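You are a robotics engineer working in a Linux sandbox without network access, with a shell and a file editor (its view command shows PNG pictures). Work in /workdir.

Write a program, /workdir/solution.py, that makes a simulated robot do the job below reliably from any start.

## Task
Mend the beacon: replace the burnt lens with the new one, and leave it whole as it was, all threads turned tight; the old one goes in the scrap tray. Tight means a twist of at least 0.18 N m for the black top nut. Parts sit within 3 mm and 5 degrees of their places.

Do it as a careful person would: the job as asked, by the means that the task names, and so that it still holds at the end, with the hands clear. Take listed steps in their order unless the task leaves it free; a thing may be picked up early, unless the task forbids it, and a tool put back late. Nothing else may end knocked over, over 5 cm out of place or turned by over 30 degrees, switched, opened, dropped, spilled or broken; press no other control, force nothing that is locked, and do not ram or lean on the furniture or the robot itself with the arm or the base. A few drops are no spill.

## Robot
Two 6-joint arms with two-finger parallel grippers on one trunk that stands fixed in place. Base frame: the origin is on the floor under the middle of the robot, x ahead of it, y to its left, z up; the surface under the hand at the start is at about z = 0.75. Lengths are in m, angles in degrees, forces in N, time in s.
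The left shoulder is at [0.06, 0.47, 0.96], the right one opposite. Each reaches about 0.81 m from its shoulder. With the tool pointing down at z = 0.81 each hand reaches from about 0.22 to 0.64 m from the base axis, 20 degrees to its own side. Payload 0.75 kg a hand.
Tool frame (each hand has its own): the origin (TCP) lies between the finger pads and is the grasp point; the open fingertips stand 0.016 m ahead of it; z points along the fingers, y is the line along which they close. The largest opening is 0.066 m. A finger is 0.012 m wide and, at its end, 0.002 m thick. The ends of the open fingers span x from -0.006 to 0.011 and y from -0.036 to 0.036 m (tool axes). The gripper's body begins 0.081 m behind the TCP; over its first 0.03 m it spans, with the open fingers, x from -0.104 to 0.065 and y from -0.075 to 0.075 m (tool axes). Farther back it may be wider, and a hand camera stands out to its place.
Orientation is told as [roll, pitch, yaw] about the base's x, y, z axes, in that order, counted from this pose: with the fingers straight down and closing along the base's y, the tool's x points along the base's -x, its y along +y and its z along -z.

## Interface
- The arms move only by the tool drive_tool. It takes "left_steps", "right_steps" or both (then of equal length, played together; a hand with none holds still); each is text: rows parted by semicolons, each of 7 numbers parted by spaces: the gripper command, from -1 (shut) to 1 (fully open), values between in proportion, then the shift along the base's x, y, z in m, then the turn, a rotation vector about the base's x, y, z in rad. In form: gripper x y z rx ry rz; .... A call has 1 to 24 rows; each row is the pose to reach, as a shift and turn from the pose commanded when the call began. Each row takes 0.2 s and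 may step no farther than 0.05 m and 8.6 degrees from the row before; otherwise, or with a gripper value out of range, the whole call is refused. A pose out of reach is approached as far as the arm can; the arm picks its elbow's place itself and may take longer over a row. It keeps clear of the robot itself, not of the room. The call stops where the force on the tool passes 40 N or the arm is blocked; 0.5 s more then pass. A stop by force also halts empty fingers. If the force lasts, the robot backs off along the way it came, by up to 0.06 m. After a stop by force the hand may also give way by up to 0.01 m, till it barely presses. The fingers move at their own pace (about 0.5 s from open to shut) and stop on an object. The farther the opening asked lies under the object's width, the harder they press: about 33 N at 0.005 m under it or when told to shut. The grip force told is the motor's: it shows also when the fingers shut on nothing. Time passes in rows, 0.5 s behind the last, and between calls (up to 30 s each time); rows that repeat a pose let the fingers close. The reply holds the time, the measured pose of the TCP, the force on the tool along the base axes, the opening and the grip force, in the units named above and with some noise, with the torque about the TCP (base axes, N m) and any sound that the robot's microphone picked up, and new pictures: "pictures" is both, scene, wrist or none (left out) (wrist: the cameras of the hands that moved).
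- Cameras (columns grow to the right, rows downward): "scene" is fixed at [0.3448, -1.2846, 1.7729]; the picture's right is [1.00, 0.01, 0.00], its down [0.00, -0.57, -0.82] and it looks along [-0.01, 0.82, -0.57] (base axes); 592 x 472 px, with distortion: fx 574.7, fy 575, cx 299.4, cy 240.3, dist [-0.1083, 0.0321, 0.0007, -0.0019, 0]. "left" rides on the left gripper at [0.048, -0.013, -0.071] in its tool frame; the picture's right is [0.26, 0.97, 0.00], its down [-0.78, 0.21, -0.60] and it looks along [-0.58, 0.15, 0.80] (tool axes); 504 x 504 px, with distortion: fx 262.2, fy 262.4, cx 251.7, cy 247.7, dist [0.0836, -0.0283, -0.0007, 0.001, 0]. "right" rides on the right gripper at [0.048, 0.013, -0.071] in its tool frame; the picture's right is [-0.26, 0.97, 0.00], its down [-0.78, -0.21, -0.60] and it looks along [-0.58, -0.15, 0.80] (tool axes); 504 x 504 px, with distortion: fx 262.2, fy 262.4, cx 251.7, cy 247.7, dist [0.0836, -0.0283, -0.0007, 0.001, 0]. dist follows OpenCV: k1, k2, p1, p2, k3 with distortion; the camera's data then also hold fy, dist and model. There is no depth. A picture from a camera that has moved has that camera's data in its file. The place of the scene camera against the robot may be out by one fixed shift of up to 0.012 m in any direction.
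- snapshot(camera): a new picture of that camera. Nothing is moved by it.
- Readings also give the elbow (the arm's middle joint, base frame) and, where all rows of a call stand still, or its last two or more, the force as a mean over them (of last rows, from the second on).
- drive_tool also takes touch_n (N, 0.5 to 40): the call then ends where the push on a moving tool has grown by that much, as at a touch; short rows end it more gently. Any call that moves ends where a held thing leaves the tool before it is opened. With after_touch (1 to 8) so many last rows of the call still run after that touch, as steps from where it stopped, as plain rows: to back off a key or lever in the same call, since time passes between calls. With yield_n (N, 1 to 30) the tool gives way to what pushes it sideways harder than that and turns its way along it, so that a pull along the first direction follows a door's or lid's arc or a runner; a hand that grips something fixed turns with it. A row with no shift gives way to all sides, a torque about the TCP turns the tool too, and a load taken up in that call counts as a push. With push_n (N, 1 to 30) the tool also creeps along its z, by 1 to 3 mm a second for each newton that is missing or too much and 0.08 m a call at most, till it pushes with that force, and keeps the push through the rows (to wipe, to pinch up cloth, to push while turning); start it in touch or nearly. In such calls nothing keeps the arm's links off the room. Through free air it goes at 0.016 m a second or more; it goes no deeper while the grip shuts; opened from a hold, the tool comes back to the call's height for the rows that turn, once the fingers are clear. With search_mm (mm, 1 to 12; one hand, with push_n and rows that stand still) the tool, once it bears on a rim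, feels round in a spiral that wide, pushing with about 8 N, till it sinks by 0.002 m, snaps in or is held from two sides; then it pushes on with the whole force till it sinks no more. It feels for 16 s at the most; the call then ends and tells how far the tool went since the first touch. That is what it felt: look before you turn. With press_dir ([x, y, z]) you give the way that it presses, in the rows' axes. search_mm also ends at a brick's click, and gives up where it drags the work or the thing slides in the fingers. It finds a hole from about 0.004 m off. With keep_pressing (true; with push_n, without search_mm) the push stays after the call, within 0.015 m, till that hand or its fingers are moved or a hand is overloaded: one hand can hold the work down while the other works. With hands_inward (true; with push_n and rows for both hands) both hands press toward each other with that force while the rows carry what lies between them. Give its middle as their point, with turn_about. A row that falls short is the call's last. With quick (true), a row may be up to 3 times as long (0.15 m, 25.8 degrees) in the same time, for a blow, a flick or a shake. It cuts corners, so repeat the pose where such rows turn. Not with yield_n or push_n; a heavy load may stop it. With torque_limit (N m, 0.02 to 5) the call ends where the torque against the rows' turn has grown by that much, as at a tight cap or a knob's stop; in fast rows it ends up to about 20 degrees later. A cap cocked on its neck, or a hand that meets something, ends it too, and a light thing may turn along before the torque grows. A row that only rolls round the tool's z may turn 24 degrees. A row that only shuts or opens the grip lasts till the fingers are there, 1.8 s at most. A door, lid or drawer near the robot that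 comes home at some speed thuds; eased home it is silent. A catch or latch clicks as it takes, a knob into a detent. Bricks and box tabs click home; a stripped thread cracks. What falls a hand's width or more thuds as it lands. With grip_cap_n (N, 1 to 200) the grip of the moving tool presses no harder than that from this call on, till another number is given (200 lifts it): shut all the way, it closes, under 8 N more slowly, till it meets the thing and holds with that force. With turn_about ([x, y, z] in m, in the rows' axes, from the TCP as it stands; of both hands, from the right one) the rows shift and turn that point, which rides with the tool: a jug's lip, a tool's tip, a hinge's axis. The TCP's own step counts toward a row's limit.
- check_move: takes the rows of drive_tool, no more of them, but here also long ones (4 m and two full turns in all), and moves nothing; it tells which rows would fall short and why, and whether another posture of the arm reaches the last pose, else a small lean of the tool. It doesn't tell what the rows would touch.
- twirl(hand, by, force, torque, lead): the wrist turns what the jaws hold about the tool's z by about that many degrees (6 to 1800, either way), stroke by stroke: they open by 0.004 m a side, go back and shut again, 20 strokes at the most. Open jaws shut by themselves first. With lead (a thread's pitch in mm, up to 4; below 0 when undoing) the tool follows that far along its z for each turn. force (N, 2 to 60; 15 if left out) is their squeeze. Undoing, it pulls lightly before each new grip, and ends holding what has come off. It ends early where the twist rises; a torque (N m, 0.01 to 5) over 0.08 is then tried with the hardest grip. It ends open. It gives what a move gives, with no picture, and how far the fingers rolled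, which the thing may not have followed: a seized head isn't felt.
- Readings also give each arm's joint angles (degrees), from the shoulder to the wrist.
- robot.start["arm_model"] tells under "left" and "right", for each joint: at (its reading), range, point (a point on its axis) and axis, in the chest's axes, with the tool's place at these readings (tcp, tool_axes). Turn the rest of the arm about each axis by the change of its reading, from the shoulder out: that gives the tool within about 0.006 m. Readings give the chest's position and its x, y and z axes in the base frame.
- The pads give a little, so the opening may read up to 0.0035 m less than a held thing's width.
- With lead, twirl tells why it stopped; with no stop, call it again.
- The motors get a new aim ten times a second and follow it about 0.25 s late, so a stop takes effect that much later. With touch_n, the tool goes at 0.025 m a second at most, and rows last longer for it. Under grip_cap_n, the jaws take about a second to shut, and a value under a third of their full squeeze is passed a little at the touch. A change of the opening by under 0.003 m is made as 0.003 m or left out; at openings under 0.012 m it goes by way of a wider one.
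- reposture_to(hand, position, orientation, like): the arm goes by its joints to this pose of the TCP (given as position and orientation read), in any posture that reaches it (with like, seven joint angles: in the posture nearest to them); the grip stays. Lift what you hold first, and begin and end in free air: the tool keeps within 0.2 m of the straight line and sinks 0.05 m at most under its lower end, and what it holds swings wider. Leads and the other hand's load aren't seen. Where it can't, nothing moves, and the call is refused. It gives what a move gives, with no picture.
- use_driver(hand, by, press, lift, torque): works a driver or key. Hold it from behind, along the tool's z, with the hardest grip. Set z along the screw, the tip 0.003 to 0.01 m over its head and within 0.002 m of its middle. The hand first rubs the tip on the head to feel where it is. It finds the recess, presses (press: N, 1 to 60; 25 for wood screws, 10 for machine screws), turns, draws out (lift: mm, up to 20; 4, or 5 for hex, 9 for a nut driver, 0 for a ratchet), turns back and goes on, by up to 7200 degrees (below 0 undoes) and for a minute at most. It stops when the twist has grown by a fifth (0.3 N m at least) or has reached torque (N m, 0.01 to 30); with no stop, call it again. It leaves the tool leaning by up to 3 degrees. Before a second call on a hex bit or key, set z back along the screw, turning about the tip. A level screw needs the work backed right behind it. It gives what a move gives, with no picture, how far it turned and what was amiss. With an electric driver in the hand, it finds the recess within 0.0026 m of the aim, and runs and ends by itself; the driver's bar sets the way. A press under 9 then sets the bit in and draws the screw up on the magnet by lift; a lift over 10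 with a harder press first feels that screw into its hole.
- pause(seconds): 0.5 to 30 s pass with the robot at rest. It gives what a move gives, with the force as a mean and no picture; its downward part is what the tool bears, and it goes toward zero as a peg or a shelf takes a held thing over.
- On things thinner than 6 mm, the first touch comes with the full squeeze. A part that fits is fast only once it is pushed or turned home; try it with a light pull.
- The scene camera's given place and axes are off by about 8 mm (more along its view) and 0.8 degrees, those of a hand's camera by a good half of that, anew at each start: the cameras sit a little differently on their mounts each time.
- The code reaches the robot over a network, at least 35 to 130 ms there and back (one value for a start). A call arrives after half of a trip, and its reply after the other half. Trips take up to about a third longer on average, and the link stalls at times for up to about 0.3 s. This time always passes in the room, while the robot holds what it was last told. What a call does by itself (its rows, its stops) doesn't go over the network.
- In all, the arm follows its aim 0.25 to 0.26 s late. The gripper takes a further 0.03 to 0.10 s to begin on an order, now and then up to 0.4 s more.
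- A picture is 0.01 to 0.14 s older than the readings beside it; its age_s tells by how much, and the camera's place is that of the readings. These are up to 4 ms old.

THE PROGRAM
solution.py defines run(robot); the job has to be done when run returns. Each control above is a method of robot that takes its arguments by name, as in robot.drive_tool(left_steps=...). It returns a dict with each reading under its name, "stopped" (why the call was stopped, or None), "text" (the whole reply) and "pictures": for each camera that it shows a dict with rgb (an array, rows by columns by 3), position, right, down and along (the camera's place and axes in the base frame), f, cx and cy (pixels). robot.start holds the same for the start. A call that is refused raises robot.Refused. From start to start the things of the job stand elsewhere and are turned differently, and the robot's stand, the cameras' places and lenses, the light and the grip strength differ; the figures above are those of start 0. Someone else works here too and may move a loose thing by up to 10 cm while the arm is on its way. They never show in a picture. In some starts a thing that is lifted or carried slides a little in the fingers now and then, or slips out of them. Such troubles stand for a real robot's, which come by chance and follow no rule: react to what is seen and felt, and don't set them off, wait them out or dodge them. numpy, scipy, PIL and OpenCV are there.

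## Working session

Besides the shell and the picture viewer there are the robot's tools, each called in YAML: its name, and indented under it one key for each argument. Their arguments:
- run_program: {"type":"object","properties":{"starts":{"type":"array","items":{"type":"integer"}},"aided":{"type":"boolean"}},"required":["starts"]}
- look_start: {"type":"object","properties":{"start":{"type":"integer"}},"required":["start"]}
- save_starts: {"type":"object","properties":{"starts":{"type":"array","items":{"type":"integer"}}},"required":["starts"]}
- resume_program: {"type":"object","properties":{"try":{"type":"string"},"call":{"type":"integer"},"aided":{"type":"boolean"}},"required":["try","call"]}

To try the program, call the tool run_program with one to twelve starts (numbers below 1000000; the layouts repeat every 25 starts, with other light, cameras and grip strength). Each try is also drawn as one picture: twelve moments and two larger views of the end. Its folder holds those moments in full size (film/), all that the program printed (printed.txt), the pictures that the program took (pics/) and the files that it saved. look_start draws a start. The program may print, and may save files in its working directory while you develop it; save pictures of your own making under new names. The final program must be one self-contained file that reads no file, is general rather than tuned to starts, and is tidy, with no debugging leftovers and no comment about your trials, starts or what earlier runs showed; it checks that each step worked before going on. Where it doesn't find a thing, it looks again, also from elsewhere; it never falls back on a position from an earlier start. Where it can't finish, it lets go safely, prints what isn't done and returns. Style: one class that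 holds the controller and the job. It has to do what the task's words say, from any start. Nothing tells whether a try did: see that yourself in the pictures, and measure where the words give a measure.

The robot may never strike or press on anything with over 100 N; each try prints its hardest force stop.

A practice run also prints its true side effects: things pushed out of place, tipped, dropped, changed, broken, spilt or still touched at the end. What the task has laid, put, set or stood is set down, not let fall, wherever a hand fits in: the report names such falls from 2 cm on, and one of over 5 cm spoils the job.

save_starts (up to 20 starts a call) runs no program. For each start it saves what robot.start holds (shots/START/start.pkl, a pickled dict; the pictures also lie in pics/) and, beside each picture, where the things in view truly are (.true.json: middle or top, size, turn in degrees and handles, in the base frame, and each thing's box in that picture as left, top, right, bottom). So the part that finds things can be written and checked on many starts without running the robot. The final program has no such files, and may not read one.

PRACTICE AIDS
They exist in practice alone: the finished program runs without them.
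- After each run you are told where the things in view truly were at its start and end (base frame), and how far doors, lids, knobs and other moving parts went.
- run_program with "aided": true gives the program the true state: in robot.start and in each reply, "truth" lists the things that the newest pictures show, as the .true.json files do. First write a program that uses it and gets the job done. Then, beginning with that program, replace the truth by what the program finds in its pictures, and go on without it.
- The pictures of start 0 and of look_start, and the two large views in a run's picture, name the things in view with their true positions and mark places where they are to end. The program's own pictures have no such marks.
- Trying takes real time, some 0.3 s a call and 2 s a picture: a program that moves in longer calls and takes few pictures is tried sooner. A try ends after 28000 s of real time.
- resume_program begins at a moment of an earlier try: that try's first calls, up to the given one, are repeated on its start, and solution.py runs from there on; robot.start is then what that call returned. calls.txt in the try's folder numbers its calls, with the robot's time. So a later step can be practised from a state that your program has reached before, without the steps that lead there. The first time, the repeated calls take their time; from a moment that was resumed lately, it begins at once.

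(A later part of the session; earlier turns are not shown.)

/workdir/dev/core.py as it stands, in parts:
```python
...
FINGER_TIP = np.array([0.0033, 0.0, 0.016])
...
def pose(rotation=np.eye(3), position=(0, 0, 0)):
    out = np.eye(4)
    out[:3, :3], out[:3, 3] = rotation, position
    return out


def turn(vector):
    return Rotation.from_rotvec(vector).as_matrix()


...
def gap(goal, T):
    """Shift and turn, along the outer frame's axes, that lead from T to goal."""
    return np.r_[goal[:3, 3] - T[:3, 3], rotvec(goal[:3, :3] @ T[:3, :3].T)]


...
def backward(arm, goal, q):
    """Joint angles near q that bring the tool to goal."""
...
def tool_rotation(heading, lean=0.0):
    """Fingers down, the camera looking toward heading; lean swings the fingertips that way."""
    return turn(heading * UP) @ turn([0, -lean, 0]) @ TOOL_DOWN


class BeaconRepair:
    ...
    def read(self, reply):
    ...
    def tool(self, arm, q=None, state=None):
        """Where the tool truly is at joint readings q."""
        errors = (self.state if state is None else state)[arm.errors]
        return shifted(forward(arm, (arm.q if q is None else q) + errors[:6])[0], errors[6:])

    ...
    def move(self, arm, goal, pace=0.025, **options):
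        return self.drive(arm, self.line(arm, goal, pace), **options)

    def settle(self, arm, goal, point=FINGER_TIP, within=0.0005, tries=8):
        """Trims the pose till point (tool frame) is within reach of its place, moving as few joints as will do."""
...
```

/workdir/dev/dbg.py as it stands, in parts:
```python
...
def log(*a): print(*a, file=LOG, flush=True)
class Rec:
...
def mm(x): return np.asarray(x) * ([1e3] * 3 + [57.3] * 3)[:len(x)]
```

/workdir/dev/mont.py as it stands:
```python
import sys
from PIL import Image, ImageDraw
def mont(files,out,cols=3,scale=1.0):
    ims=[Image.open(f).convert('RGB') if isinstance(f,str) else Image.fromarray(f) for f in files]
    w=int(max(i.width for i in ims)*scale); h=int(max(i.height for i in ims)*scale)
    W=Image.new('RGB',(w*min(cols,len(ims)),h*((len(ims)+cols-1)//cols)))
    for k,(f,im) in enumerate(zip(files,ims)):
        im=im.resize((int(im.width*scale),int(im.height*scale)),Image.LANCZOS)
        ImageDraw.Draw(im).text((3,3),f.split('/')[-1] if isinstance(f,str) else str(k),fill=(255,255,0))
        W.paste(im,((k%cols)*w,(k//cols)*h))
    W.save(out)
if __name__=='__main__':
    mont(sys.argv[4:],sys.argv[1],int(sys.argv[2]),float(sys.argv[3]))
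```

```bash
cd /workdir; cat $(ls -d runs/* | tail -1)/dev.txt
```

```text
left 0.7375 [ 54.54 -11.30 -84.73]
right 0.974025974025974 [ 43.54  11.54 -62.74]
  go [ 0.40 -2.00  5.21 -0.80  0.60 -0.10] -> [-1.30  0.70  0.11 -0.10  1.10 -0.10] True 2
5 score 0.96 [ 0.00 -0.01 -0.05 -0.01 -0.00 -0.00] [-0.05  0.15  0.11  3.20 -0.59  0.02] [ 0.05  0.05 -0.53] [  281.01    98.68 -1411.54]
  go [ 1.45 -1.65 -1.40 -0.20 -1.40  0.45] -> [-0.04 -0.42  0.21  0.05 -0.30  0.49] True 9
15 score 0.92 [ 0.05 -0.18 -0.56  0.02  0.18  0.04] [-0.15 -0.29  0.40  3.09 -0.34 -1.22] [ 0.05  0.03 -1.85] [  281.22   101.93 -1432.61]
  go [ 0.33  0.67  2.85 -0.01 -0.08 -0.18] -> [-0.06  0.04 -0.38  0.25  0.29 -0.08] True 5
21 score 0.92 [-0.09  0.21 -0.09 -0.05 -0.10  0.06] [ 0.18 -1.23  1.91  3.14 -0.99 -0.29] [ 0.08  0.01 -0.79] [  276.53   103.68 -1422.25]
  go [ 0.31  2.18 -1.85  0.73 -1.16 -0.47] -> [-0.81  1.87  0.07 -0.59  0.21 -0.18] False 9
31 score 0.96 [ 0.05 -0.06 -0.92 -0.01  0.01 -0.04] [ 0.13 -1.20  1.93  3.12 -1.02 -0.21] [ 0.08  0.01 -0.89] [  276.94   103.91 -1419.86]
  go [ 2.42 -1.96  0.97 -0.03 -0.57 -0.11] -> [-0.77  0.43  1.50  1.49 -0.53 -0.05] False 9
41 score 0.92 [ 0.06 -0.09 -0.63  0.05  0.05 -0.03] [ 0.14 -1.11  1.76  3.10 -0.92 -0.22] [ 0.07  0.01 -1.41] [  277.28   103.69 -1419.80]
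   T [('n base', [0.289, 0.106, 0.833], -80.0, 0), ('ounder', [0.289, 0.106, 0.894], -80.0, 0), ('op nut', [0.289, 0.106, 0.917], -80.0, 0)]
   #42 twirl {'hand': 'left', 'by': -360, 'force': 20, 'lead': -1.0} ['fingers rolled: -360.0', 'strokes: 4']
[ 2.55 -0.31 -1.43 -1.13  0.60 -1.70] 0.0408 [ 0.50 -0.10 -0.40] [0.02, 0.01, 0.0] 0.1
   T [('n base', [0.289, 0.106, 0.833], -80.0, 0), ('ounder', [0.289, 0.106, 0.894], -80.0, 0), ('op nut', [0.289, 0.106, 0.918], -78.0, 0)]
   #44 twirl {'hand': 'left', 'by': -360, 'force': 20, 'lead': -1.0} ['fingers rolled: -360.0', 'strokes: 4']
[ 0.26 -0.28 -4.12 -1.34  0.47 -2.46] 0.0408 [ 0.80 -1.40 -0.10] [0.01, 0.05, 0.07] 0.0
   T [('n base', [0.289, 0.106, 0.833], -80.0, 0), ('ounder', [0.289, 0.105, 0.894], -80.0, 0), ('op nut', [0.289, 0.106, 0.919], -78.0, 0)]
   #46 twirl {'hand': 'left', 'by': -360, 'force': 20, 'lead': -1.0} ['fingers rolled: -360.0', 'strokes: 4']
[ 0.78 -0.24 -3.57 -1.51  0.64 -4.36] 0.0408 [ 1.40 -0.90 -0.80] [0.03, 0.01, -0.01] 0.1
   T [('n base', [0.289, 0.106, 0.833], -80.0, 0), ('ounder', [0.289, 0.105, 0.894], -80.0, 0), ('op nut', [0.289, 0.106, 0.92], -80.0, 0)]
   #48 twirl {'hand': 'left', 'by': -360, 'force': 20, 'lead': -1.0} ['fingers rolled: -360.0', 'strokes: 4']
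[ 0.17 -0.19 -4.10 -1.48  0.50 -6.25] 0.0403 [-0.20 -0.30  0.80] [0.02, 0.01, 0.0] 0.1
   T [('n base', [0.289, 0.106, 0.833], -80.0, 0), ('ounder', [0.289, 0.105, 0.894], -80.0, 0), ('op nut', [0.289, 0.106, 0.921], -82.0, 0)]
   #50 twirl {'hand': 'left', 'by': -360, 'force': 20, 'lead': -1.0} ['fingers rolled: -360.0', 'strokes: 4']
[ 0.27 -0.24 -6.42 -1.24  0.35 -7.94] 0.0382 [ 0.10 -1.40 -0.20] [0.05, 0.03, 0.05] 0.2
   T [('n base', [0.288, 0.106, 0.833], -79.0, 0), ('ounder', [0.288, 0.106, 0.894], -79.0, 0), ('op nut', [0.288, 0.106, 0.922], -83.0, 0)]
   #52 twirl {'hand': 'left', 'by': -360, 'force': 20, 'lead': -1.0} ['fingers rolled: -360.0', 'strokes: 4']
[  1.17  -0.30  -5.70  -1.31   0.39 -10.15] 0.0372 [ 1.30 -0.80  0.50] [-0.03, 0.0, 0.03] 0.0
   T [('n base', [0.288, 0.106, 0.833], -79.0, 0), ('ounder', [0.288, 0.106, 0.894], -79.0, 0), ('op nut', [0.288, 0.106, 0.923], -85.0, 0)]
   #54 twirl {'hand': 'left', 'by': -360, 'force': 20, 'lead': -1.0} ['fingers rolled: -360.0', 'strokes: 4']
[  1.62   0.18  -2.28  -0.98   0.32 -11.68] 0.0367 [-0.20 -0.50 -0.70] [-0.04, 0.05, -0.01] 0.0
   T [('n base', [0.288, 0.106, 0.833], -79.0, 0), ('ounder', [0.288, 0.106, 0.894], -79.0, 0), ('op nut', [0.288, 0.106, 0.923], -87.0, 0)]
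   #56 twirl {'hand': 'left', 'by': -360, 'force': 20, 'lead': -1.0} ['fingers rolled: -360.0', 'strokes: 4']
[  0.18   1.41  -1.82  -0.67  -0.24 -13.07] 0.0384 [-0.50  0.70 -0.40] [-0.01, -0.03, -0.01] 0.1
   T [('n base', [0.288, 0.106, 0.833], -79.0, 0), ('ounder', [0.288, 0.106, 0.894], -79.0, 0), ('op nut', [0.289, 0.106, 0.923], -86.0, 0)]
calls 58
```

```bash
cd /workdir; R=runs/006_start9; ls $R/pics/*.png | tr '\n' ' '; python3 - <<'E'
import sys,pickle; sys.path.insert(0,'dev')
from mont import mont
L=pickle.load(open('runs/006_start9/log.pkl','rb'))
ims=[list(o['pictures'].values())[0]['rgb'] for n,k,o in L if n=='snapshot']
import numpy as np
g=lambda im:(255*(im/255.)**.7).astype(np.uint8)
mont([g(ims[i][60:330,120:390]) for i in (4,5,9,12)]+[g(ims[-1][130:400,120:390])],'v/m.png',3,2.2)
E
```

```text
runs/006_start9/pics/000_left.png runs/006_start9/pics/000_right.png runs/006_start9/pics/000_scene.png runs/006_start9/pics/006_left.png runs/006_start9/pics/019_left.png runs/006_start9/pics/026_left.png runs/006_start9/pics/038_left.png runs/006_start9/pics/049_left.png runs/006_start9/pics/052_left.png runs/006_start9/pics/055_left.png runs/006_start9/pics/058_left.png runs/006_start9/pics/061_left.png runs/006_start9/pics/064_left.png runs/006_start9/pics/067_left.png runs/006_start9/pics/070_left.png runs/006_start9/pics/073_left.png runs/006_start9/pics/074_scene.png 
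```

View /workdir/v/m.png

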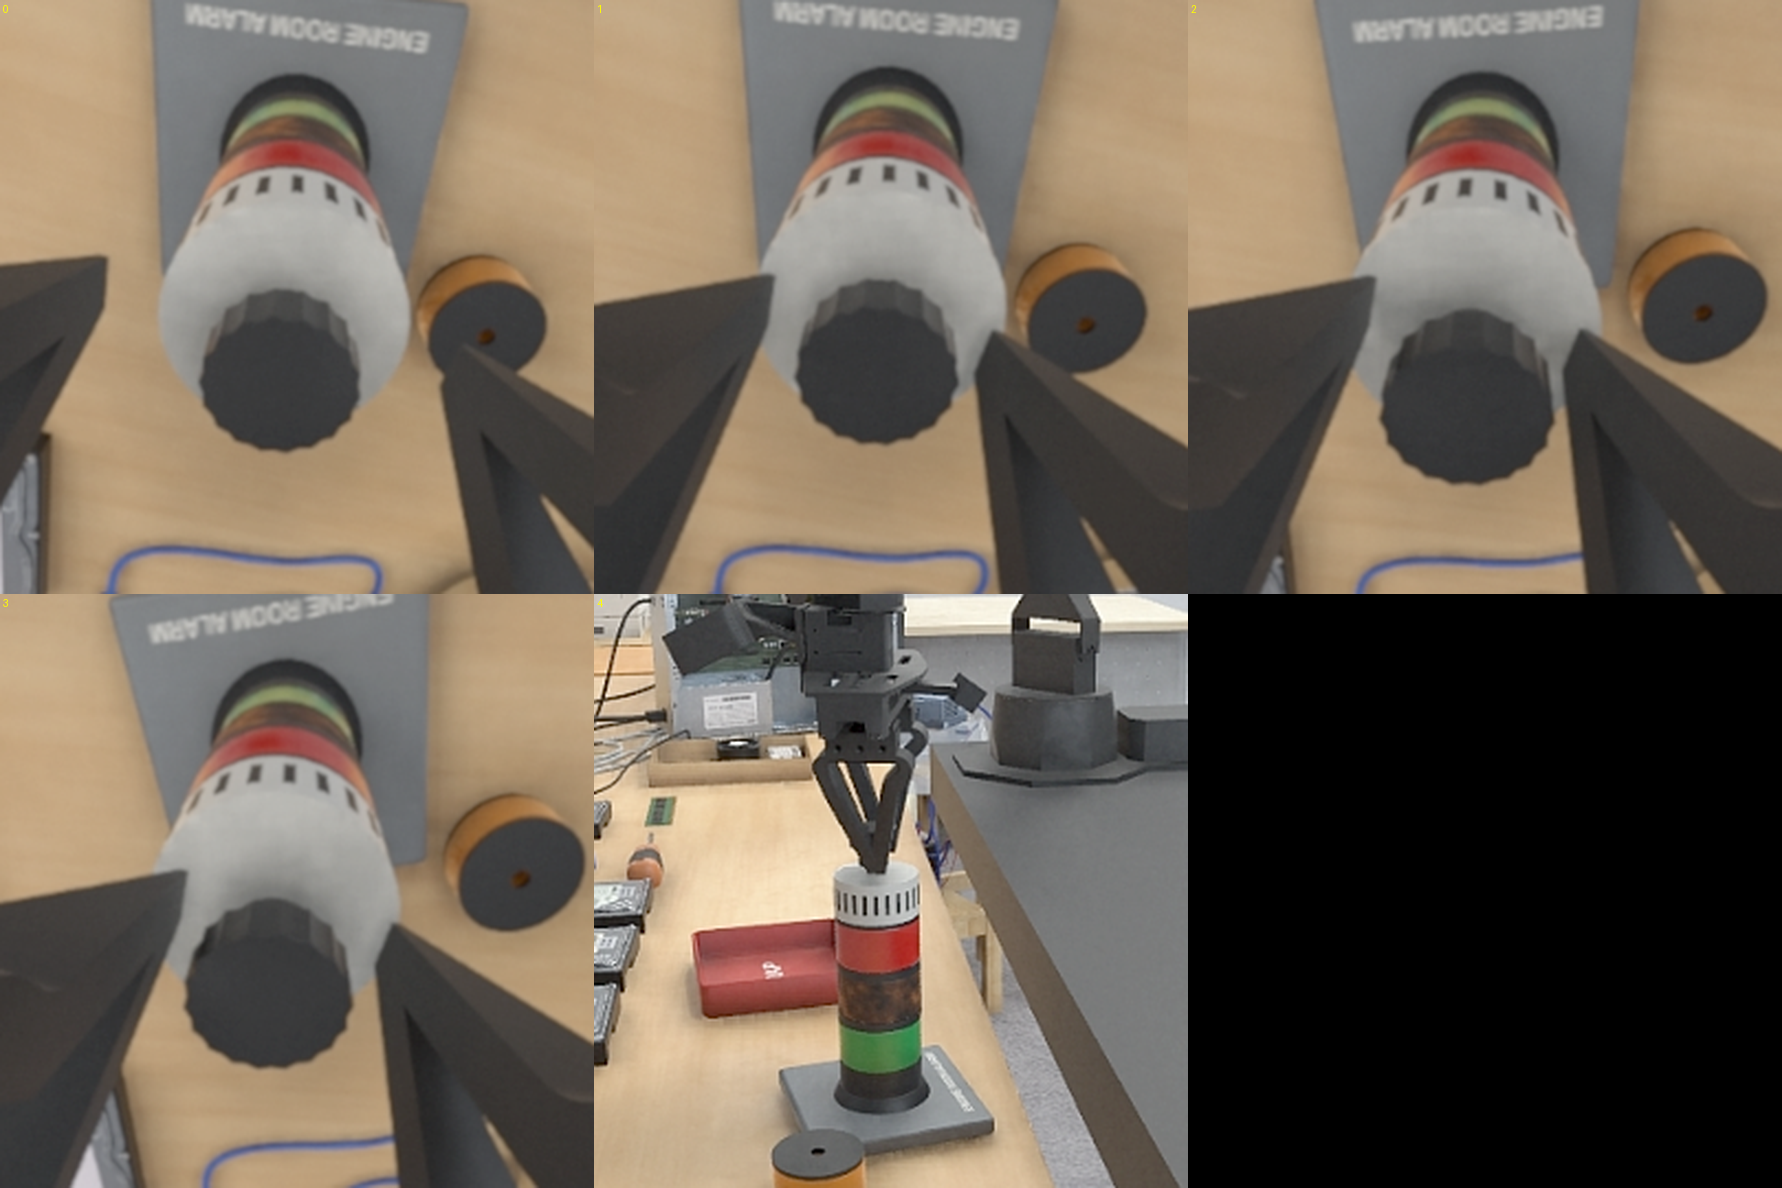

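```bash
cd /workdir; cat > dev/t8.py <<'E'
import sys,glob,pickle; sys.path.insert(0,'dev')
from core import *
np.set_printoptions(suppress=True,precision=2,linewidth=200,floatmode='fixed',sign=' ')
L=pickle.load(open(sys.argv[1]+'/log.pkl','rb')); h=sys.argv[2]
j=BeaconRepair(SimpleNamespace(start=L[0][2])); a=j.arms[h]; cmd=a.T0.copy(); qc=a.q0
for i,(n,k,o) in enumerate(L):
    if n=='drive_tool' and h+'_steps' in k and i<int(sys.argv[4]):
        r=np.array(k[h+'_steps'].split(';')[-1].split(),float)
        cmd=pose(turn(r[4:])@cmd[:3,:3],cmd[:3,3]+r[1:4]); q0=a.q; j.read(o); q=backward(a,cmd,a.q)
        if i>=int(sys.argv[3]): print(i,'cmd',np.degrees(q-qc),'moved',np.degrees(a.q-q0),'lag',np.degrees(q-a.q))
        qc=q
E
python3 dev/t8.py runs/006_start9 left 0 45
```

```text
3 cmd [ 20.77  18.90  -2.34  -0.56 -17.76  20.99] moved [ 20.79  18.22  -0.75  -0.94 -18.11  21.02] lag [-0.05  0.67 -1.55  0.43  0.35 -0.04]
4 cmd [ 0.12 -1.48 -0.61  0.01  0.01 -0.01] moved [ 0.02  0.01 -0.98 -0.05  0.12  0.01] lag [ 0.05 -0.82 -1.18  0.50  0.24 -0.06]
6 cmd [ -4.94   0.93   8.40  -2.39  -5.47 -57.11] moved [ -4.90  -0.38   7.50  -1.25  -5.28 -57.25] lag [ 0.01  0.49 -0.29 -0.65  0.05  0.09]
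7 cmd [ 0.00  0.37  0.00 -0.14 -0.65  1.46] moved [-0.06  0.37 -0.02 -0.19 -0.50  1.09] lag [ 0.07  0.50 -0.27 -0.60 -0.10  0.45]
8 cmd [ 0.62 -1.37 -0.03  0.01 -0.13 -1.50] moved [ 0.18 -0.04  0.06 -0.02 -0.16 -1.22] lag [ 0.51 -0.83 -0.35 -0.57 -0.06  0.16]
9 cmd [ 0.01 -0.23 -0.01 -0.24  0.01  1.72] moved [ 0.08 -0.23 -0.06 -0.20 -0.07  1.12] lag [ 0.43 -0.84 -0.30 -0.61  0.02  0.76]
10 cmd [-0.01 -0.00  0.15 -0.11  0.00 -1.17] moved [ 0.01 -0.11  0.07 -0.21 -0.06 -0.35] lag [ 0.41 -0.73 -0.22 -0.51  0.08 -0.06]
11 cmd [ 0.00 -0.00  0.15 -0.01 -0.00  1.24] moved [ 0.02 -0.02  0.11  0.01  0.04  0.51] lag [ 0.40 -0.71 -0.18 -0.53  0.04  0.67]
12 cmd [-0.01 -0.00  0.00  0.01 -0.17 -1.25] moved [-0.01 -0.01  0.04  0.29 -0.07 -0.85] lag [ 0.41 -0.70 -0.22 -0.81 -0.05  0.27]
13 cmd [ 0.01  0.01 -0.01 -0.33 -0.10  1.40] moved [-0.01 -0.08  0.33 -0.60 -0.37  1.10] lag [ 0.42 -0.61 -0.55 -0.53  0.21  0.58]
14 cmd [ 0.23  0.00 -0.00  0.02 -0.11 -1.35] moved [ 0.06 -0.04  0.02  0.20 -0.04 -1.07] lag [ 0.58 -0.57 -0.57 -0.71  0.14  0.29]
16 cmd [ 10.24   4.06   1.68 -11.46  -3.17  89.00] moved [ 11.03   3.11   1.43 -12.85  -2.66  89.33] lag [-0.21  0.38 -0.31  0.67 -0.37 -0.04]
17 cmd [-0.17 -0.53  1.37  0.95 -2.35  6.33] moved [-0.11 -0.06  1.36  1.00 -2.50  6.57] lag [-0.27 -0.09 -0.30  0.62 -0.22 -0.28]
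18 cmd [-0.01 -1.17 -0.06 -0.21  0.93 -1.20] moved [ 0.03 -0.33  0.05 -0.30  0.97 -0.55] lag [-0.31 -0.92 -0.42  0.72 -0.27 -0.93]
19 cmd [ 0.01 -0.01  0.05 -0.01 -1.69  1.25] moved [ 0.01 -0.10 -0.04  0.04 -1.31  0.25] lag [-0.31 -0.83 -0.32  0.67 -0.64  0.06]
20 cmd [ 0.00 -0.00 -0.01 -0.02  1.24  0.03] moved [-0.03 -0.05  0.09  0.03  0.32  0.27] lag [-0.28 -0.79 -0.42  0.62  0.28 -0.19]
22 cmd [ -5.90   1.83  -2.53  13.26   0.67 -38.50] moved [ -5.72   0.47  -1.70  13.31   0.74 -37.89] lag [-0.46  0.57 -1.25  0.57  0.21 -0.79]
23 cmd [-0.00  0.23  0.00 -1.61  1.06 -0.41] moved [-0.07  0.13 -0.06 -1.23  0.68 -0.88] lag [-0.39  0.66 -1.19  0.19  0.59 -0.32]
24 cmd [ 0.97  0.12  0.03 -0.02 -0.96  1.95] moved [ 0.45  0.31 -0.12 -0.13 -0.66  1.50] lag [ 0.13  0.48 -1.04  0.30  0.30  0.14]
25 cmd [ 0.05  0.01 -0.02 -0.01  1.40 -1.28] moved [ 0.16 -0.01  0.00 -0.16  1.05 -0.43] lag [ 0.02  0.51 -1.06  0.45  0.64 -0.72]
26 cmd [ 0.00 -0.01  0.02  0.00 -1.19  1.01] moved [ 0.13  0.01 -0.05 -0.07 -0.56  0.65] lag [-0.10  0.49 -0.99  0.53  0.01 -0.36]
27 cmd [-0.00  0.01 -0.03 -0.30  0.98 -1.19] moved [ 0.04 -0.01  0.01 -0.20  0.46 -0.61] lag [-0.15  0.51 -1.02  0.42  0.52 -0.94]
28 cmd [ 0.00 -0.02  0.03 -0.12 -1.03  1.30] moved [ 0.02  0.04  0.02 -0.12 -0.78  0.57] lag [-0.17  0.46 -1.01  0.42  0.28 -0.22]
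29 cmd [ 0.00  0.01 -0.02 -0.02  1.26 -1.12] moved [-0.03 -0.00 -0.02  0.09  0.97 -0.77] lag [-0.14  0.48 -1.00  0.31  0.57 -0.56]
30 cmd [ 0.00 -0.01  0.02 -0.15 -1.21  1.49] moved [ 0.01 -0.03 -0.03 -0.09 -0.89  0.85] lag [-0.14  0.49 -0.95  0.26  0.25  0.08]
32 cmd [-0.80  1.12  5.54  1.49 -6.16 -1.70] moved [-0.35  0.85  5.24  1.02 -6.19 -0.84] lag [-0.58  0.77 -0.65  0.73  0.28 -0.78]
33 cmd [-0.16  0.00  0.00  0.01 -0.79 -0.24] moved [-0.31  0.09  0.09  0.18 -0.67 -0.36] lag [-0.44  0.68 -0.75  0.56  0.15 -0.66]
34 cmd [-0.00 -1.30 -0.02  0.11 -0.22  0.00] moved [-0.00  0.02 -0.01  0.07 -0.32 -0.12] lag [-0.44 -0.63 -0.76  0.59  0.25 -0.54]
35 cmd [-0.00 -0.34 -0.01 -0.00  0.86  0.00] moved [-0.00 -0.47  0.04  0.15  0.40 -0.07] lag [-0.44 -0.50 -0.81  0.44  0.71 -0.47]
36 cmd [-0.07  1.36  0.02 -0.00 -1.07  0.01] moved [-0.06  0.12  0.01  0.00 -0.71 -0.05] lag [-0.45  0.75 -0.79  0.43  0.35 -0.41]
37 cmd [-0.00 -0.00 -0.00 -0.00  1.12  0.00] moved [-0.05  0.21 -0.00  0.00  0.94 -0.06] lag [-0.40  0.53 -0.79  0.43  0.53 -0.35]
38 cmd [-0.00 -1.34 -0.02  0.19 -1.33  0.00] moved [-0.01 -0.16 -0.04  0.04 -0.84 -0.02] lag [-0.39 -0.65 -0.77  0.58  0.04 -0.32]
39 cmd [ 0.00 -0.00 -0.00  0.16  1.07  0.01] moved [-0.03 -0.29  0.23  0.32  0.15 -0.04] lag [-0.36 -0.36 -1.01  0.42  0.96 -0.27]
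40 cmd [-0.18  1.36  0.02  0.00 -0.87 -0.36] moved [-0.09  0.36 -0.02  0.05 -0.44 -0.19] lag [-0.45  0.64 -0.96  0.37  0.53 -0.44]
```

```bash
cd /workdir; sed -i 's/^DEAD_BAND = .*/DEAD_BAND = np.radians([0.38, 0.65, 0.48, 0.12, 0.2, 0.2])/' dev/core.py
cat >> dev/dbg.py <<'E'
def wrap(body):
    def run(robot):
        r = Rec(robot)
        if 'arm_model' in robot.start: j = BeaconRepair(r)
        else:
            j = BeaconRepair.__new__(BeaconRepair); j.__dict__.update(pickle.load(open(RESUME, 'rb'))); j.robot = r
            j.read(r.pause(seconds=0.5))
        try: body(r, j)
        except Exception: log(traceback.format_exc())
        finally:
            pickle.dump(r.log, open('log.pkl', 'wb')); save(j, 'job.pkl'); log('calls', r.n)
    return run
def save(j, name): pickle.dump({k: v for k, v in j.__dict__.items() if k != 'robot'}, open(name, 'wb'))
E
cat > dev/e6.py <<'E'
def body(r,j):
    rng=np.random.default_rng(0)
    for h,sg in (('left',1),('right',-1)):
        a=j.arms[h]; j.move(j.arms['right' if sg>0 else 'left'],pose(tool_rotation(0),[.33,-.27*sg,1.05]))
        for i in range(8):
            T=pose(tool_rotation(rng.uniform(-1,1)),[rng.uniform(.3,.42),sg*rng.uniform(.06,.15),rng.uniform(1.0,1.02)])
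            j.move(a,T); es=[]
            for k in range(8):
                e=gap(T@pose(position=FINGER_TIP),j.tool(a)@pose(position=FINGER_TIP)); es.append(np.linalg.norm(e[:2])*1e3)
                if j.settle(a,T,tries=1,within=.0004) : break
            log(h,np.array(es),mm(gap(T@pose(position=FINGER_TIP),j.tool(a)@pose(position=FINGER_TIP))))
run=wrap(body)
E
cat dev/core.py dev/dbg.py dev/e6.py > solution.py
```

```text
(no output)
```

run_program:
  starts: [9,28]
  aided: true

```text
start 9: the program ran to its end; ended at 164 s after 137 calls; force stops 0; side effects: none; picture: runs/007_start9/film.png
truly, at the start (base frame, m): beacon base middle [0.289, 0.106, 0.833], turned -80.0 degrees; green lens middle [0.289, 0.106, 0.802], turned -80.0 degrees; new lens middle [0.33, 0.205, 0.766], turned -85.0 degrees; red lens middle [0.289, 0.106, 0.866], turned -80.0 degrees; white sounder middle [0.289, 0.106, 0.894], turned -80.0 degrees; black top nut middle [0.289, 0.106, 0.917], turned -80.0 degrees; burnt lens middle [0.289, 0.106, 0.834], turned -80.0 degrees; col scrap top [0.355, -0.117, 0.754], turned -83.0 degrees; scrap tray middle [0.355, -0.117, 0.764], turned -83.0 degrees; hard drive middle [0.542, -0.035, 0.76], turned -89.0 degrees; hard drive middle [0.543, -0.166, 0.76], turned -91.0 degrees; case screw middle [0.522, 0.323, 0.768], turned 10.0 degrees; steel parts dish middle [0.54, 0.335, 0.771], turned -90.0 degrees
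truly, at the end (base frame, m): beacon base middle [0.289, 0.106, 0.833], turned -80.0 degrees; green lens middle [0.289, 0.106, 0.802], turned -80.0 degrees; new lens middle [0.33, 0.205, 0.766], turned -85.0 degrees; red lens middle [0.289, 0.106, 0.866], turned -80.0 degrees; white sounder middle [0.289, 0.106, 0.894], turned -80.0 degrees; black top nut middle [0.289, 0.106, 0.917], turned -80.0 degrees; burnt lens middle [0.289, 0.106, 0.834], turned -80.0 degrees; col scrap top [0.355, -0.117, 0.754], turned -83.0 degrees; scrap tray middle [0.355, -0.117, 0.764], turned -83.0 degrees; hard drive middle [0.542, -0.035, 0.76], turned -89.0 degrees; hard drive middle [0.543, -0.166, 0.76], turned -91.0 degrees; case screw middle [0.522, 0.323, 0.768], turned 10.0 degrees; steel parts dish middle [0.54, 0.335, 0.771], turned -90.0 degrees; patch lead middle [0.553, 0.159, 0.753]; hard drive middle [0.542, -0.295, 0.76], turned -89.0 degrees; right patch plug middle [0.618, 0.06, 0.757], turned -90.0 degrees
truly, parts that move: dock clone button slides from 0 (shut) to 2 (open) mm: -0 at the start, -0 to -0 on the way, -0 at the end; dock test button slides from 0 (shut) to 2 (open) mm: -0 at the start, -0 to -0 on the way, -0 at the end; label print button slides from 0 (shut) to 2 (open) mm: -0 at the start, -0 to -0 on the way, -0 at the end

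start 28: the program ran to its end; ended at 158 s after 147 calls; force stops 0; side effects: none; picture: runs/007_start28/film.png
truly, at the start (base frame, m): beacon base middle [0.36, 0.066, 0.833], turned -85.0 degrees; green lens middle [0.36, 0.066, 0.802], turned -85.0 degrees; new lens middle [0.343, 0.194, 0.766], turned -68.0 degrees; red lens middle [0.36, 0.066, 0.866], turned -85.0 degrees; white sounder middle [0.36, 0.066, 0.894], turned -85.0 degrees; black top nut middle [0.36, 0.066, 0.917], turned -85.0 degrees; burnt lens middle [0.36, 0.066, 0.834], turned -85.0 degrees; col scrap top [0.405, -0.219, 0.754], turned -129.0 degrees; scrap tray middle [0.405, -0.219, 0.764], turned -129.0 degrees; steel parts dish middle [0.59, 0.235, 0.771], turned -90.0 degrees
truly, at the end (base frame, m): beacon base middle [0.36, 0.066, 0.833], turned -85.0 degrees; green lens middle [0.36, 0.066, 0.802], turned -85.0 degrees; new lens middle [0.343, 0.194, 0.766], turned -68.0 degrees; red lens middle [0.36, 0.066, 0.866], turned -85.0 degrees; white sounder middle [0.36, 0.066, 0.894], turned -85.0 degrees; black top nut middle [0.36, 0.066, 0.917], turned -85.0 degrees; burnt lens middle [0.36, 0.066, 0.834], turned -85.0 degrees; col scrap top [0.405, -0.219, 0.754], turned -129.0 degrees; scrap tray middle [0.405, -0.219, 0.764], turned -129.0 degrees; hard drive middle [0.592, -0.135, 0.76], turned -89.0 degrees; steel parts dish middle [0.59, 0.235, 0.771], turned -90.0 degrees; patch lead middle [0.603, 0.059, 0.753]; hard drive middle [0.593, -0.266, 0.76], turned -91.0 degrees; right patch plug middle [0.668, -0.04, 0.757], turned -90.0 degrees; left patch plug middle [0.668, 0.06, 0.757], turned -90.0 degrees
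truly, parts that move: cable tester power switch slides from 0 (shut) to 12 (open) mm: 0 at the start, 0 to 0 on the way, 0 at the end
```

```bash
cd /workdir; cat runs/007*/dev.txt; python3 dev/t8.py runs/007_start28 left 8 36
```

```text
left [ 1.73  2.14  0.45  1.29  0.42  0.33  0.18  0.22] [ 0.21  0.40  2.46 -1.00  0.24 -0.11]
left [ 2.25  1.34  2.21  1.55  0.92  0.32  0.74  1.60] [ 0.81 -1.02  0.06 -0.40 -0.66  0.30]
left [ 1.41  0.34  0.08  0.48  0.47  0.40  0.33  0.57] [ 0.16 -0.59  0.69  0.98 -0.92 -0.01]
left [ 0.69  1.62  0.46  0.66  0.75  0.66  0.98  1.76] [ 0.19  0.21 -0.21 -0.93  0.92  0.05]
left [ 1.12  1.06  1.47  0.97  0.94  1.87  0.92  1.57] [-0.49  0.30 -0.88  0.17 -0.78  0.22]
left [ 1.99  1.17  0.59  1.63  0.66  1.23  0.70  1.22] [-1.47  0.42 -0.61  0.51  0.99 -0.25]
left [ 1.80  0.39  0.36  0.31  0.55  0.98  1.40  1.80] [-0.21 -0.77 -0.86 -1.47  0.16  0.12]
left [ 1.20  0.40  0.55  1.65  0.39  1.32  0.99  0.93] [-0.24 -0.17  1.25 -0.47 -0.71 -0.04]
right [ 2.00  1.23  0.44  1.38  0.33  0.17  0.59  1.69] [-0.23  0.59  0.82  1.57  0.87  0.09]
right [ 0.66  1.06  0.27  1.38  1.31  0.73  2.02  1.53] [ 0.11  0.36  0.09 -1.84 -1.24 -0.11]
right [ 2.33  1.26  1.65  1.08  0.86  0.39  1.04  0.43] [-0.06 -0.91 -1.72 -0.45  0.34 -0.00]
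right [ 1.68  1.04  0.37  1.77  1.43  1.20  1.46  1.87] [-1.74 -1.33  2.80  0.69  0.37  0.09]
right [ 1.76  0.99  0.94  0.53  1.30  1.48  1.78  0.41] [ 0.85  0.56  0.91  0.68 -0.45  0.03]
right [ 0.70  0.48  0.55  0.84  1.04  1.16  1.16  0.32] [ 0.18 -0.26 -0.76  0.22 -1.56  0.05]
right [ 1.00  0.63  1.19  0.27  0.30  0.89  1.00  0.84] [ 0.41  0.71 -2.31  1.12  0.30 -0.19]
right [ 1.54  1.78  2.60  1.52  0.38  0.95  2.02  0.80] [-0.47  0.35 -0.02  0.23  0.78 -0.24]
calls 147
left [ 1.95  1.61  1.51  0.84  0.52  0.45  1.18  0.75] [ 0.22  0.43  0.59 -0.56  0.88 -0.01]
left [ 1.81  1.33  2.25  2.40  1.99  0.35  1.08  1.20] [-0.18 -0.33  0.09  0.06 -0.57  0.20]
left [ 1.61  0.53  0.54  0.42  0.56  0.55  0.05  0.05] [-0.03 -0.06 -0.07  0.72 -0.24 -0.10]
left [ 0.63  1.54  0.56  0.51  0.42  0.46  0.62  1.94] [-0.13  0.29 -0.68 -0.89  1.35  0.06]
left [ 2.18  0.41  0.46  0.13] [-0.02  0.09 -0.26  0.19 -0.64 -0.08]
left [ 1.02  0.65  0.65  0.73  0.78  1.02  0.84  1.32] [ 0.80 -1.97 -0.57 -0.42  0.07  0.05]
left [ 0.90  1.06  0.59  0.57  0.47  0.56  0.80  0.94] [-0.16 -0.72 -0.25 -1.96  0.06  0.11]
left [ 1.05] [ 0.13 -0.01  0.20 -0.26  0.12 -0.14]
right [ 2.47  1.33  0.88  0.85  0.17  1.71  1.52  0.69] [ 1.15  0.90 -0.74  1.69  0.09 -0.41]
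right [ 1.47  2.09  0.06  0.35  0.58  2.17  0.61  1.27] [-0.46 -1.23  0.10 -1.22 -0.77  0.19]
right [ 0.40  0.75  0.59  0.90  0.42  0.55  0.47  0.32] [ 0.10  0.15 -0.59 -0.23  0.88  0.00]
right [ 3.15  0.77  0.54  0.57  0.94  0.48  0.86  3.60] [ 1.51  1.88  0.48  1.23 -1.41  0.07]
right [ 1.75  1.37  0.84  0.02  0.26  0.70  1.07  0.63] [-1.78  0.03 -0.63  0.18  1.14  0.23]
right [ 0.56  0.78  0.48  1.24  1.26  1.05  2.56  1.17] [ 0.56  0.21 -0.05  0.17 -1.20 -0.16]
right [ 1.92  1.44  1.58  0.81  0.67  0.58  2.67  0.74] [ 0.61  0.97  0.95  2.02 -0.68 -0.10]
right [ 1.60  1.36  1.38  1.78  0.94  1.01  1.27  1.03] [-0.26  1.19  0.55  0.29  0.96  0.07]
calls 137
8 cmd [ 0.00 -0.01  0.01 -0.00  0.09  0.60] moved [-0.01 -0.02  0.07 -0.00 -0.04 -0.01] lag [ 0.00  0.59 -0.78  0.43  0.49  0.13]
9 cmd [-0.00 -0.00  0.00 -0.00  0.05  0.28] moved [ 0.03  0.04 -0.04 -0.12  0.06  0.33] lag [-0.03  0.55 -0.74  0.55  0.49  0.08]
10 cmd [ 0.00  0.00 -0.00  0.28  0.01 -0.49] moved [ 0.02  0.05  0.38  0.09 -0.40  0.12] lag [-0.05  0.51 -1.12  0.74  0.90 -0.54]
11 cmd [-11.61   1.91  -6.15   0.79   3.55   9.42] moved [-11.01   1.76  -5.76   0.65   3.89   8.69] lag [-0.65  0.66 -1.52  0.88  0.56  0.19]
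12 cmd [ 0.00  0.00 -0.35 -0.00 -0.66  0.38] moved [-0.00  0.27 -0.83  0.11 -0.13  0.61] lag [-0.64  0.39 -1.03  0.76  0.03 -0.04]
13 cmd [-0.00  0.01 -0.02 -0.35  0.71 -0.60] moved [-0.00  0.21 -0.30 -0.20  0.05  0.08] lag [-0.64  0.20 -0.75  0.60  0.68 -0.71]
14 cmd [-0.00  0.00 -0.01  0.29  0.60 -0.33] moved [-0.06 -0.03  0.03  0.26  0.96 -0.54] lag [-0.58  0.23 -0.79  0.64  0.32 -0.51]
15 cmd [ 0.00 -0.01  0.01 -0.27 -0.80  0.53] moved [-0.05  0.02  0.00 -0.13 -0.54 -0.06] lag [-0.53  0.20 -0.77  0.49  0.07  0.09]
16 cmd [ 0.00 -0.00  0.00  0.42  0.50  0.22] moved [ 0.02 -0.01  0.14  0.17  0.10  0.23] lag [-0.55  0.21 -0.91  0.74  0.47  0.07]
17 cmd [-0.00  0.00 -0.16  0.00  0.00 -0.00] moved [ 0.00 -0.01  0.01 -0.01  0.11  0.20] lag [-0.55  0.22 -1.08  0.75  0.36 -0.12]
18 cmd [-0.00  0.01 -0.19  0.01 -0.45 -0.60] moved [-0.03  0.03 -0.15  0.08 -0.48 -0.02] lag [-0.53  0.20 -1.13  0.68  0.40 -0.71]
19 cmd [-0.00  0.00 -0.01 -0.15  0.79 -0.24] moved [-0.03 -0.04  0.05 -0.01  0.71 -0.52] lag [-0.50  0.25 -1.19  0.54  0.48 -0.43]
20 cmd [ -2.00  -4.08   8.55   0.13  -5.37 -32.50] moved [ -2.14  -2.78   7.60   0.48  -4.97 -32.46] lag [-0.36 -1.06 -0.24  0.19  0.08 -0.46]
21 cmd [-0.00 -0.15 -0.01  0.55  0.00 -0.32] moved [-0.00 -0.38  0.27  0.47 -0.24 -0.40] lag [-0.36 -0.83 -0.52  0.27  0.33 -0.38]
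22 cmd [ 0.00 -0.00  0.00 -0.34 -0.00  0.54] moved [-0.06 -0.05  0.07  0.06 -0.09 -0.05] lag [-0.30 -0.78 -0.59 -0.13  0.42  0.21]
23 cmd [ 0.00 -0.00 -0.00 -0.06  0.00  0.16] moved [-0.07  0.00 -0.02 -0.00  0.02 -0.06] lag [-0.24 -0.78 -0.57 -0.19  0.40  0.43]
24 cmd [ 0.00  0.00  0.00  0.29  0.00  0.16] moved [-0.00 -0.01 -0.01  0.00  0.00  0.40] lag [-0.23 -0.78 -0.57  0.10  0.40  0.19]
25 cmd [-0.00 -0.00  0.00  0.12  0.00 -0.64] moved [ 0.01 -0.02  0.02  0.01  0.00  0.01] lag [-0.24 -0.75 -0.58  0.21  0.40 -0.45]
26 cmd [-0.00 -0.00  0.25  0.10 -0.24 -0.28] moved [-0.01  0.00 -0.02  0.06 -0.06 -0.31] lag [-0.23 -0.76 -0.31  0.25  0.22 -0.42]
27 cmd [ 0.00 -0.01  0.25  0.05 -0.16  0.41] moved [-0.00 -0.17  0.62 -0.00 -0.45 -0.01] lag [-0.23 -0.60 -0.69  0.29  0.51  0.00]
28 cmd [-0.00 -0.09 -0.00  0.06 -0.14  0.09] moved [-0.04 -0.06  0.08  0.07 -0.08 -0.03] lag [-0.19 -0.62 -0.77  0.28  0.45  0.13]
29 cmd [ 12.24 -13.81  20.10  -2.08  -6.31  47.78] moved [ 12.16 -13.62  19.17  -2.63  -5.46  47.90] lag [-0.11 -0.82  0.16  0.84 -0.39  0.00]
30 cmd [ 0.01  1.67  0.02  0.40  0.47  0.35] moved [ 0.07  0.26  0.09  0.28  0.33  0.65] lag [-0.18  0.60  0.09  0.96 -0.26 -0.29]
31 cmd [-0.00  0.18 -0.01 -0.43 -0.71 -0.65] moved [ 0.04  0.21  0.14 -0.34 -0.61 -0.02] lag [-0.22  0.56 -0.06  0.87 -0.36 -0.93]
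32 cmd [-0.00  0.00 -0.00  0.26  0.48 -0.19] moved [-0.01  0.02 -0.02  0.21  0.08 -0.04] lag [-0.21  0.54 -0.04  0.92  0.04 -1.09]
33 cmd [-0.00  0.00 -0.01 -0.36  0.08 -0.19] moved [ 0.01  0.14 -0.03 -0.27  0.29 -0.45] lag [-0.22  0.41 -0.01  0.83 -0.17 -0.82]
34 cmd [-0.00 -1.44  0.00  0.34 -0.61  0.64] moved [ 0.06 -0.36  0.14  0.13 -0.47  0.03] lag [-0.27 -0.67 -0.15  1.04 -0.31 -0.22]
35 cmd [ 0.00 -0.00 -0.00 -0.36  0.45  0.38] moved [-0.03 -0.11  0.00 -0.08  0.33  0.38] lag [-0.24 -0.56 -0.16  0.75 -0.19 -0.22]
```

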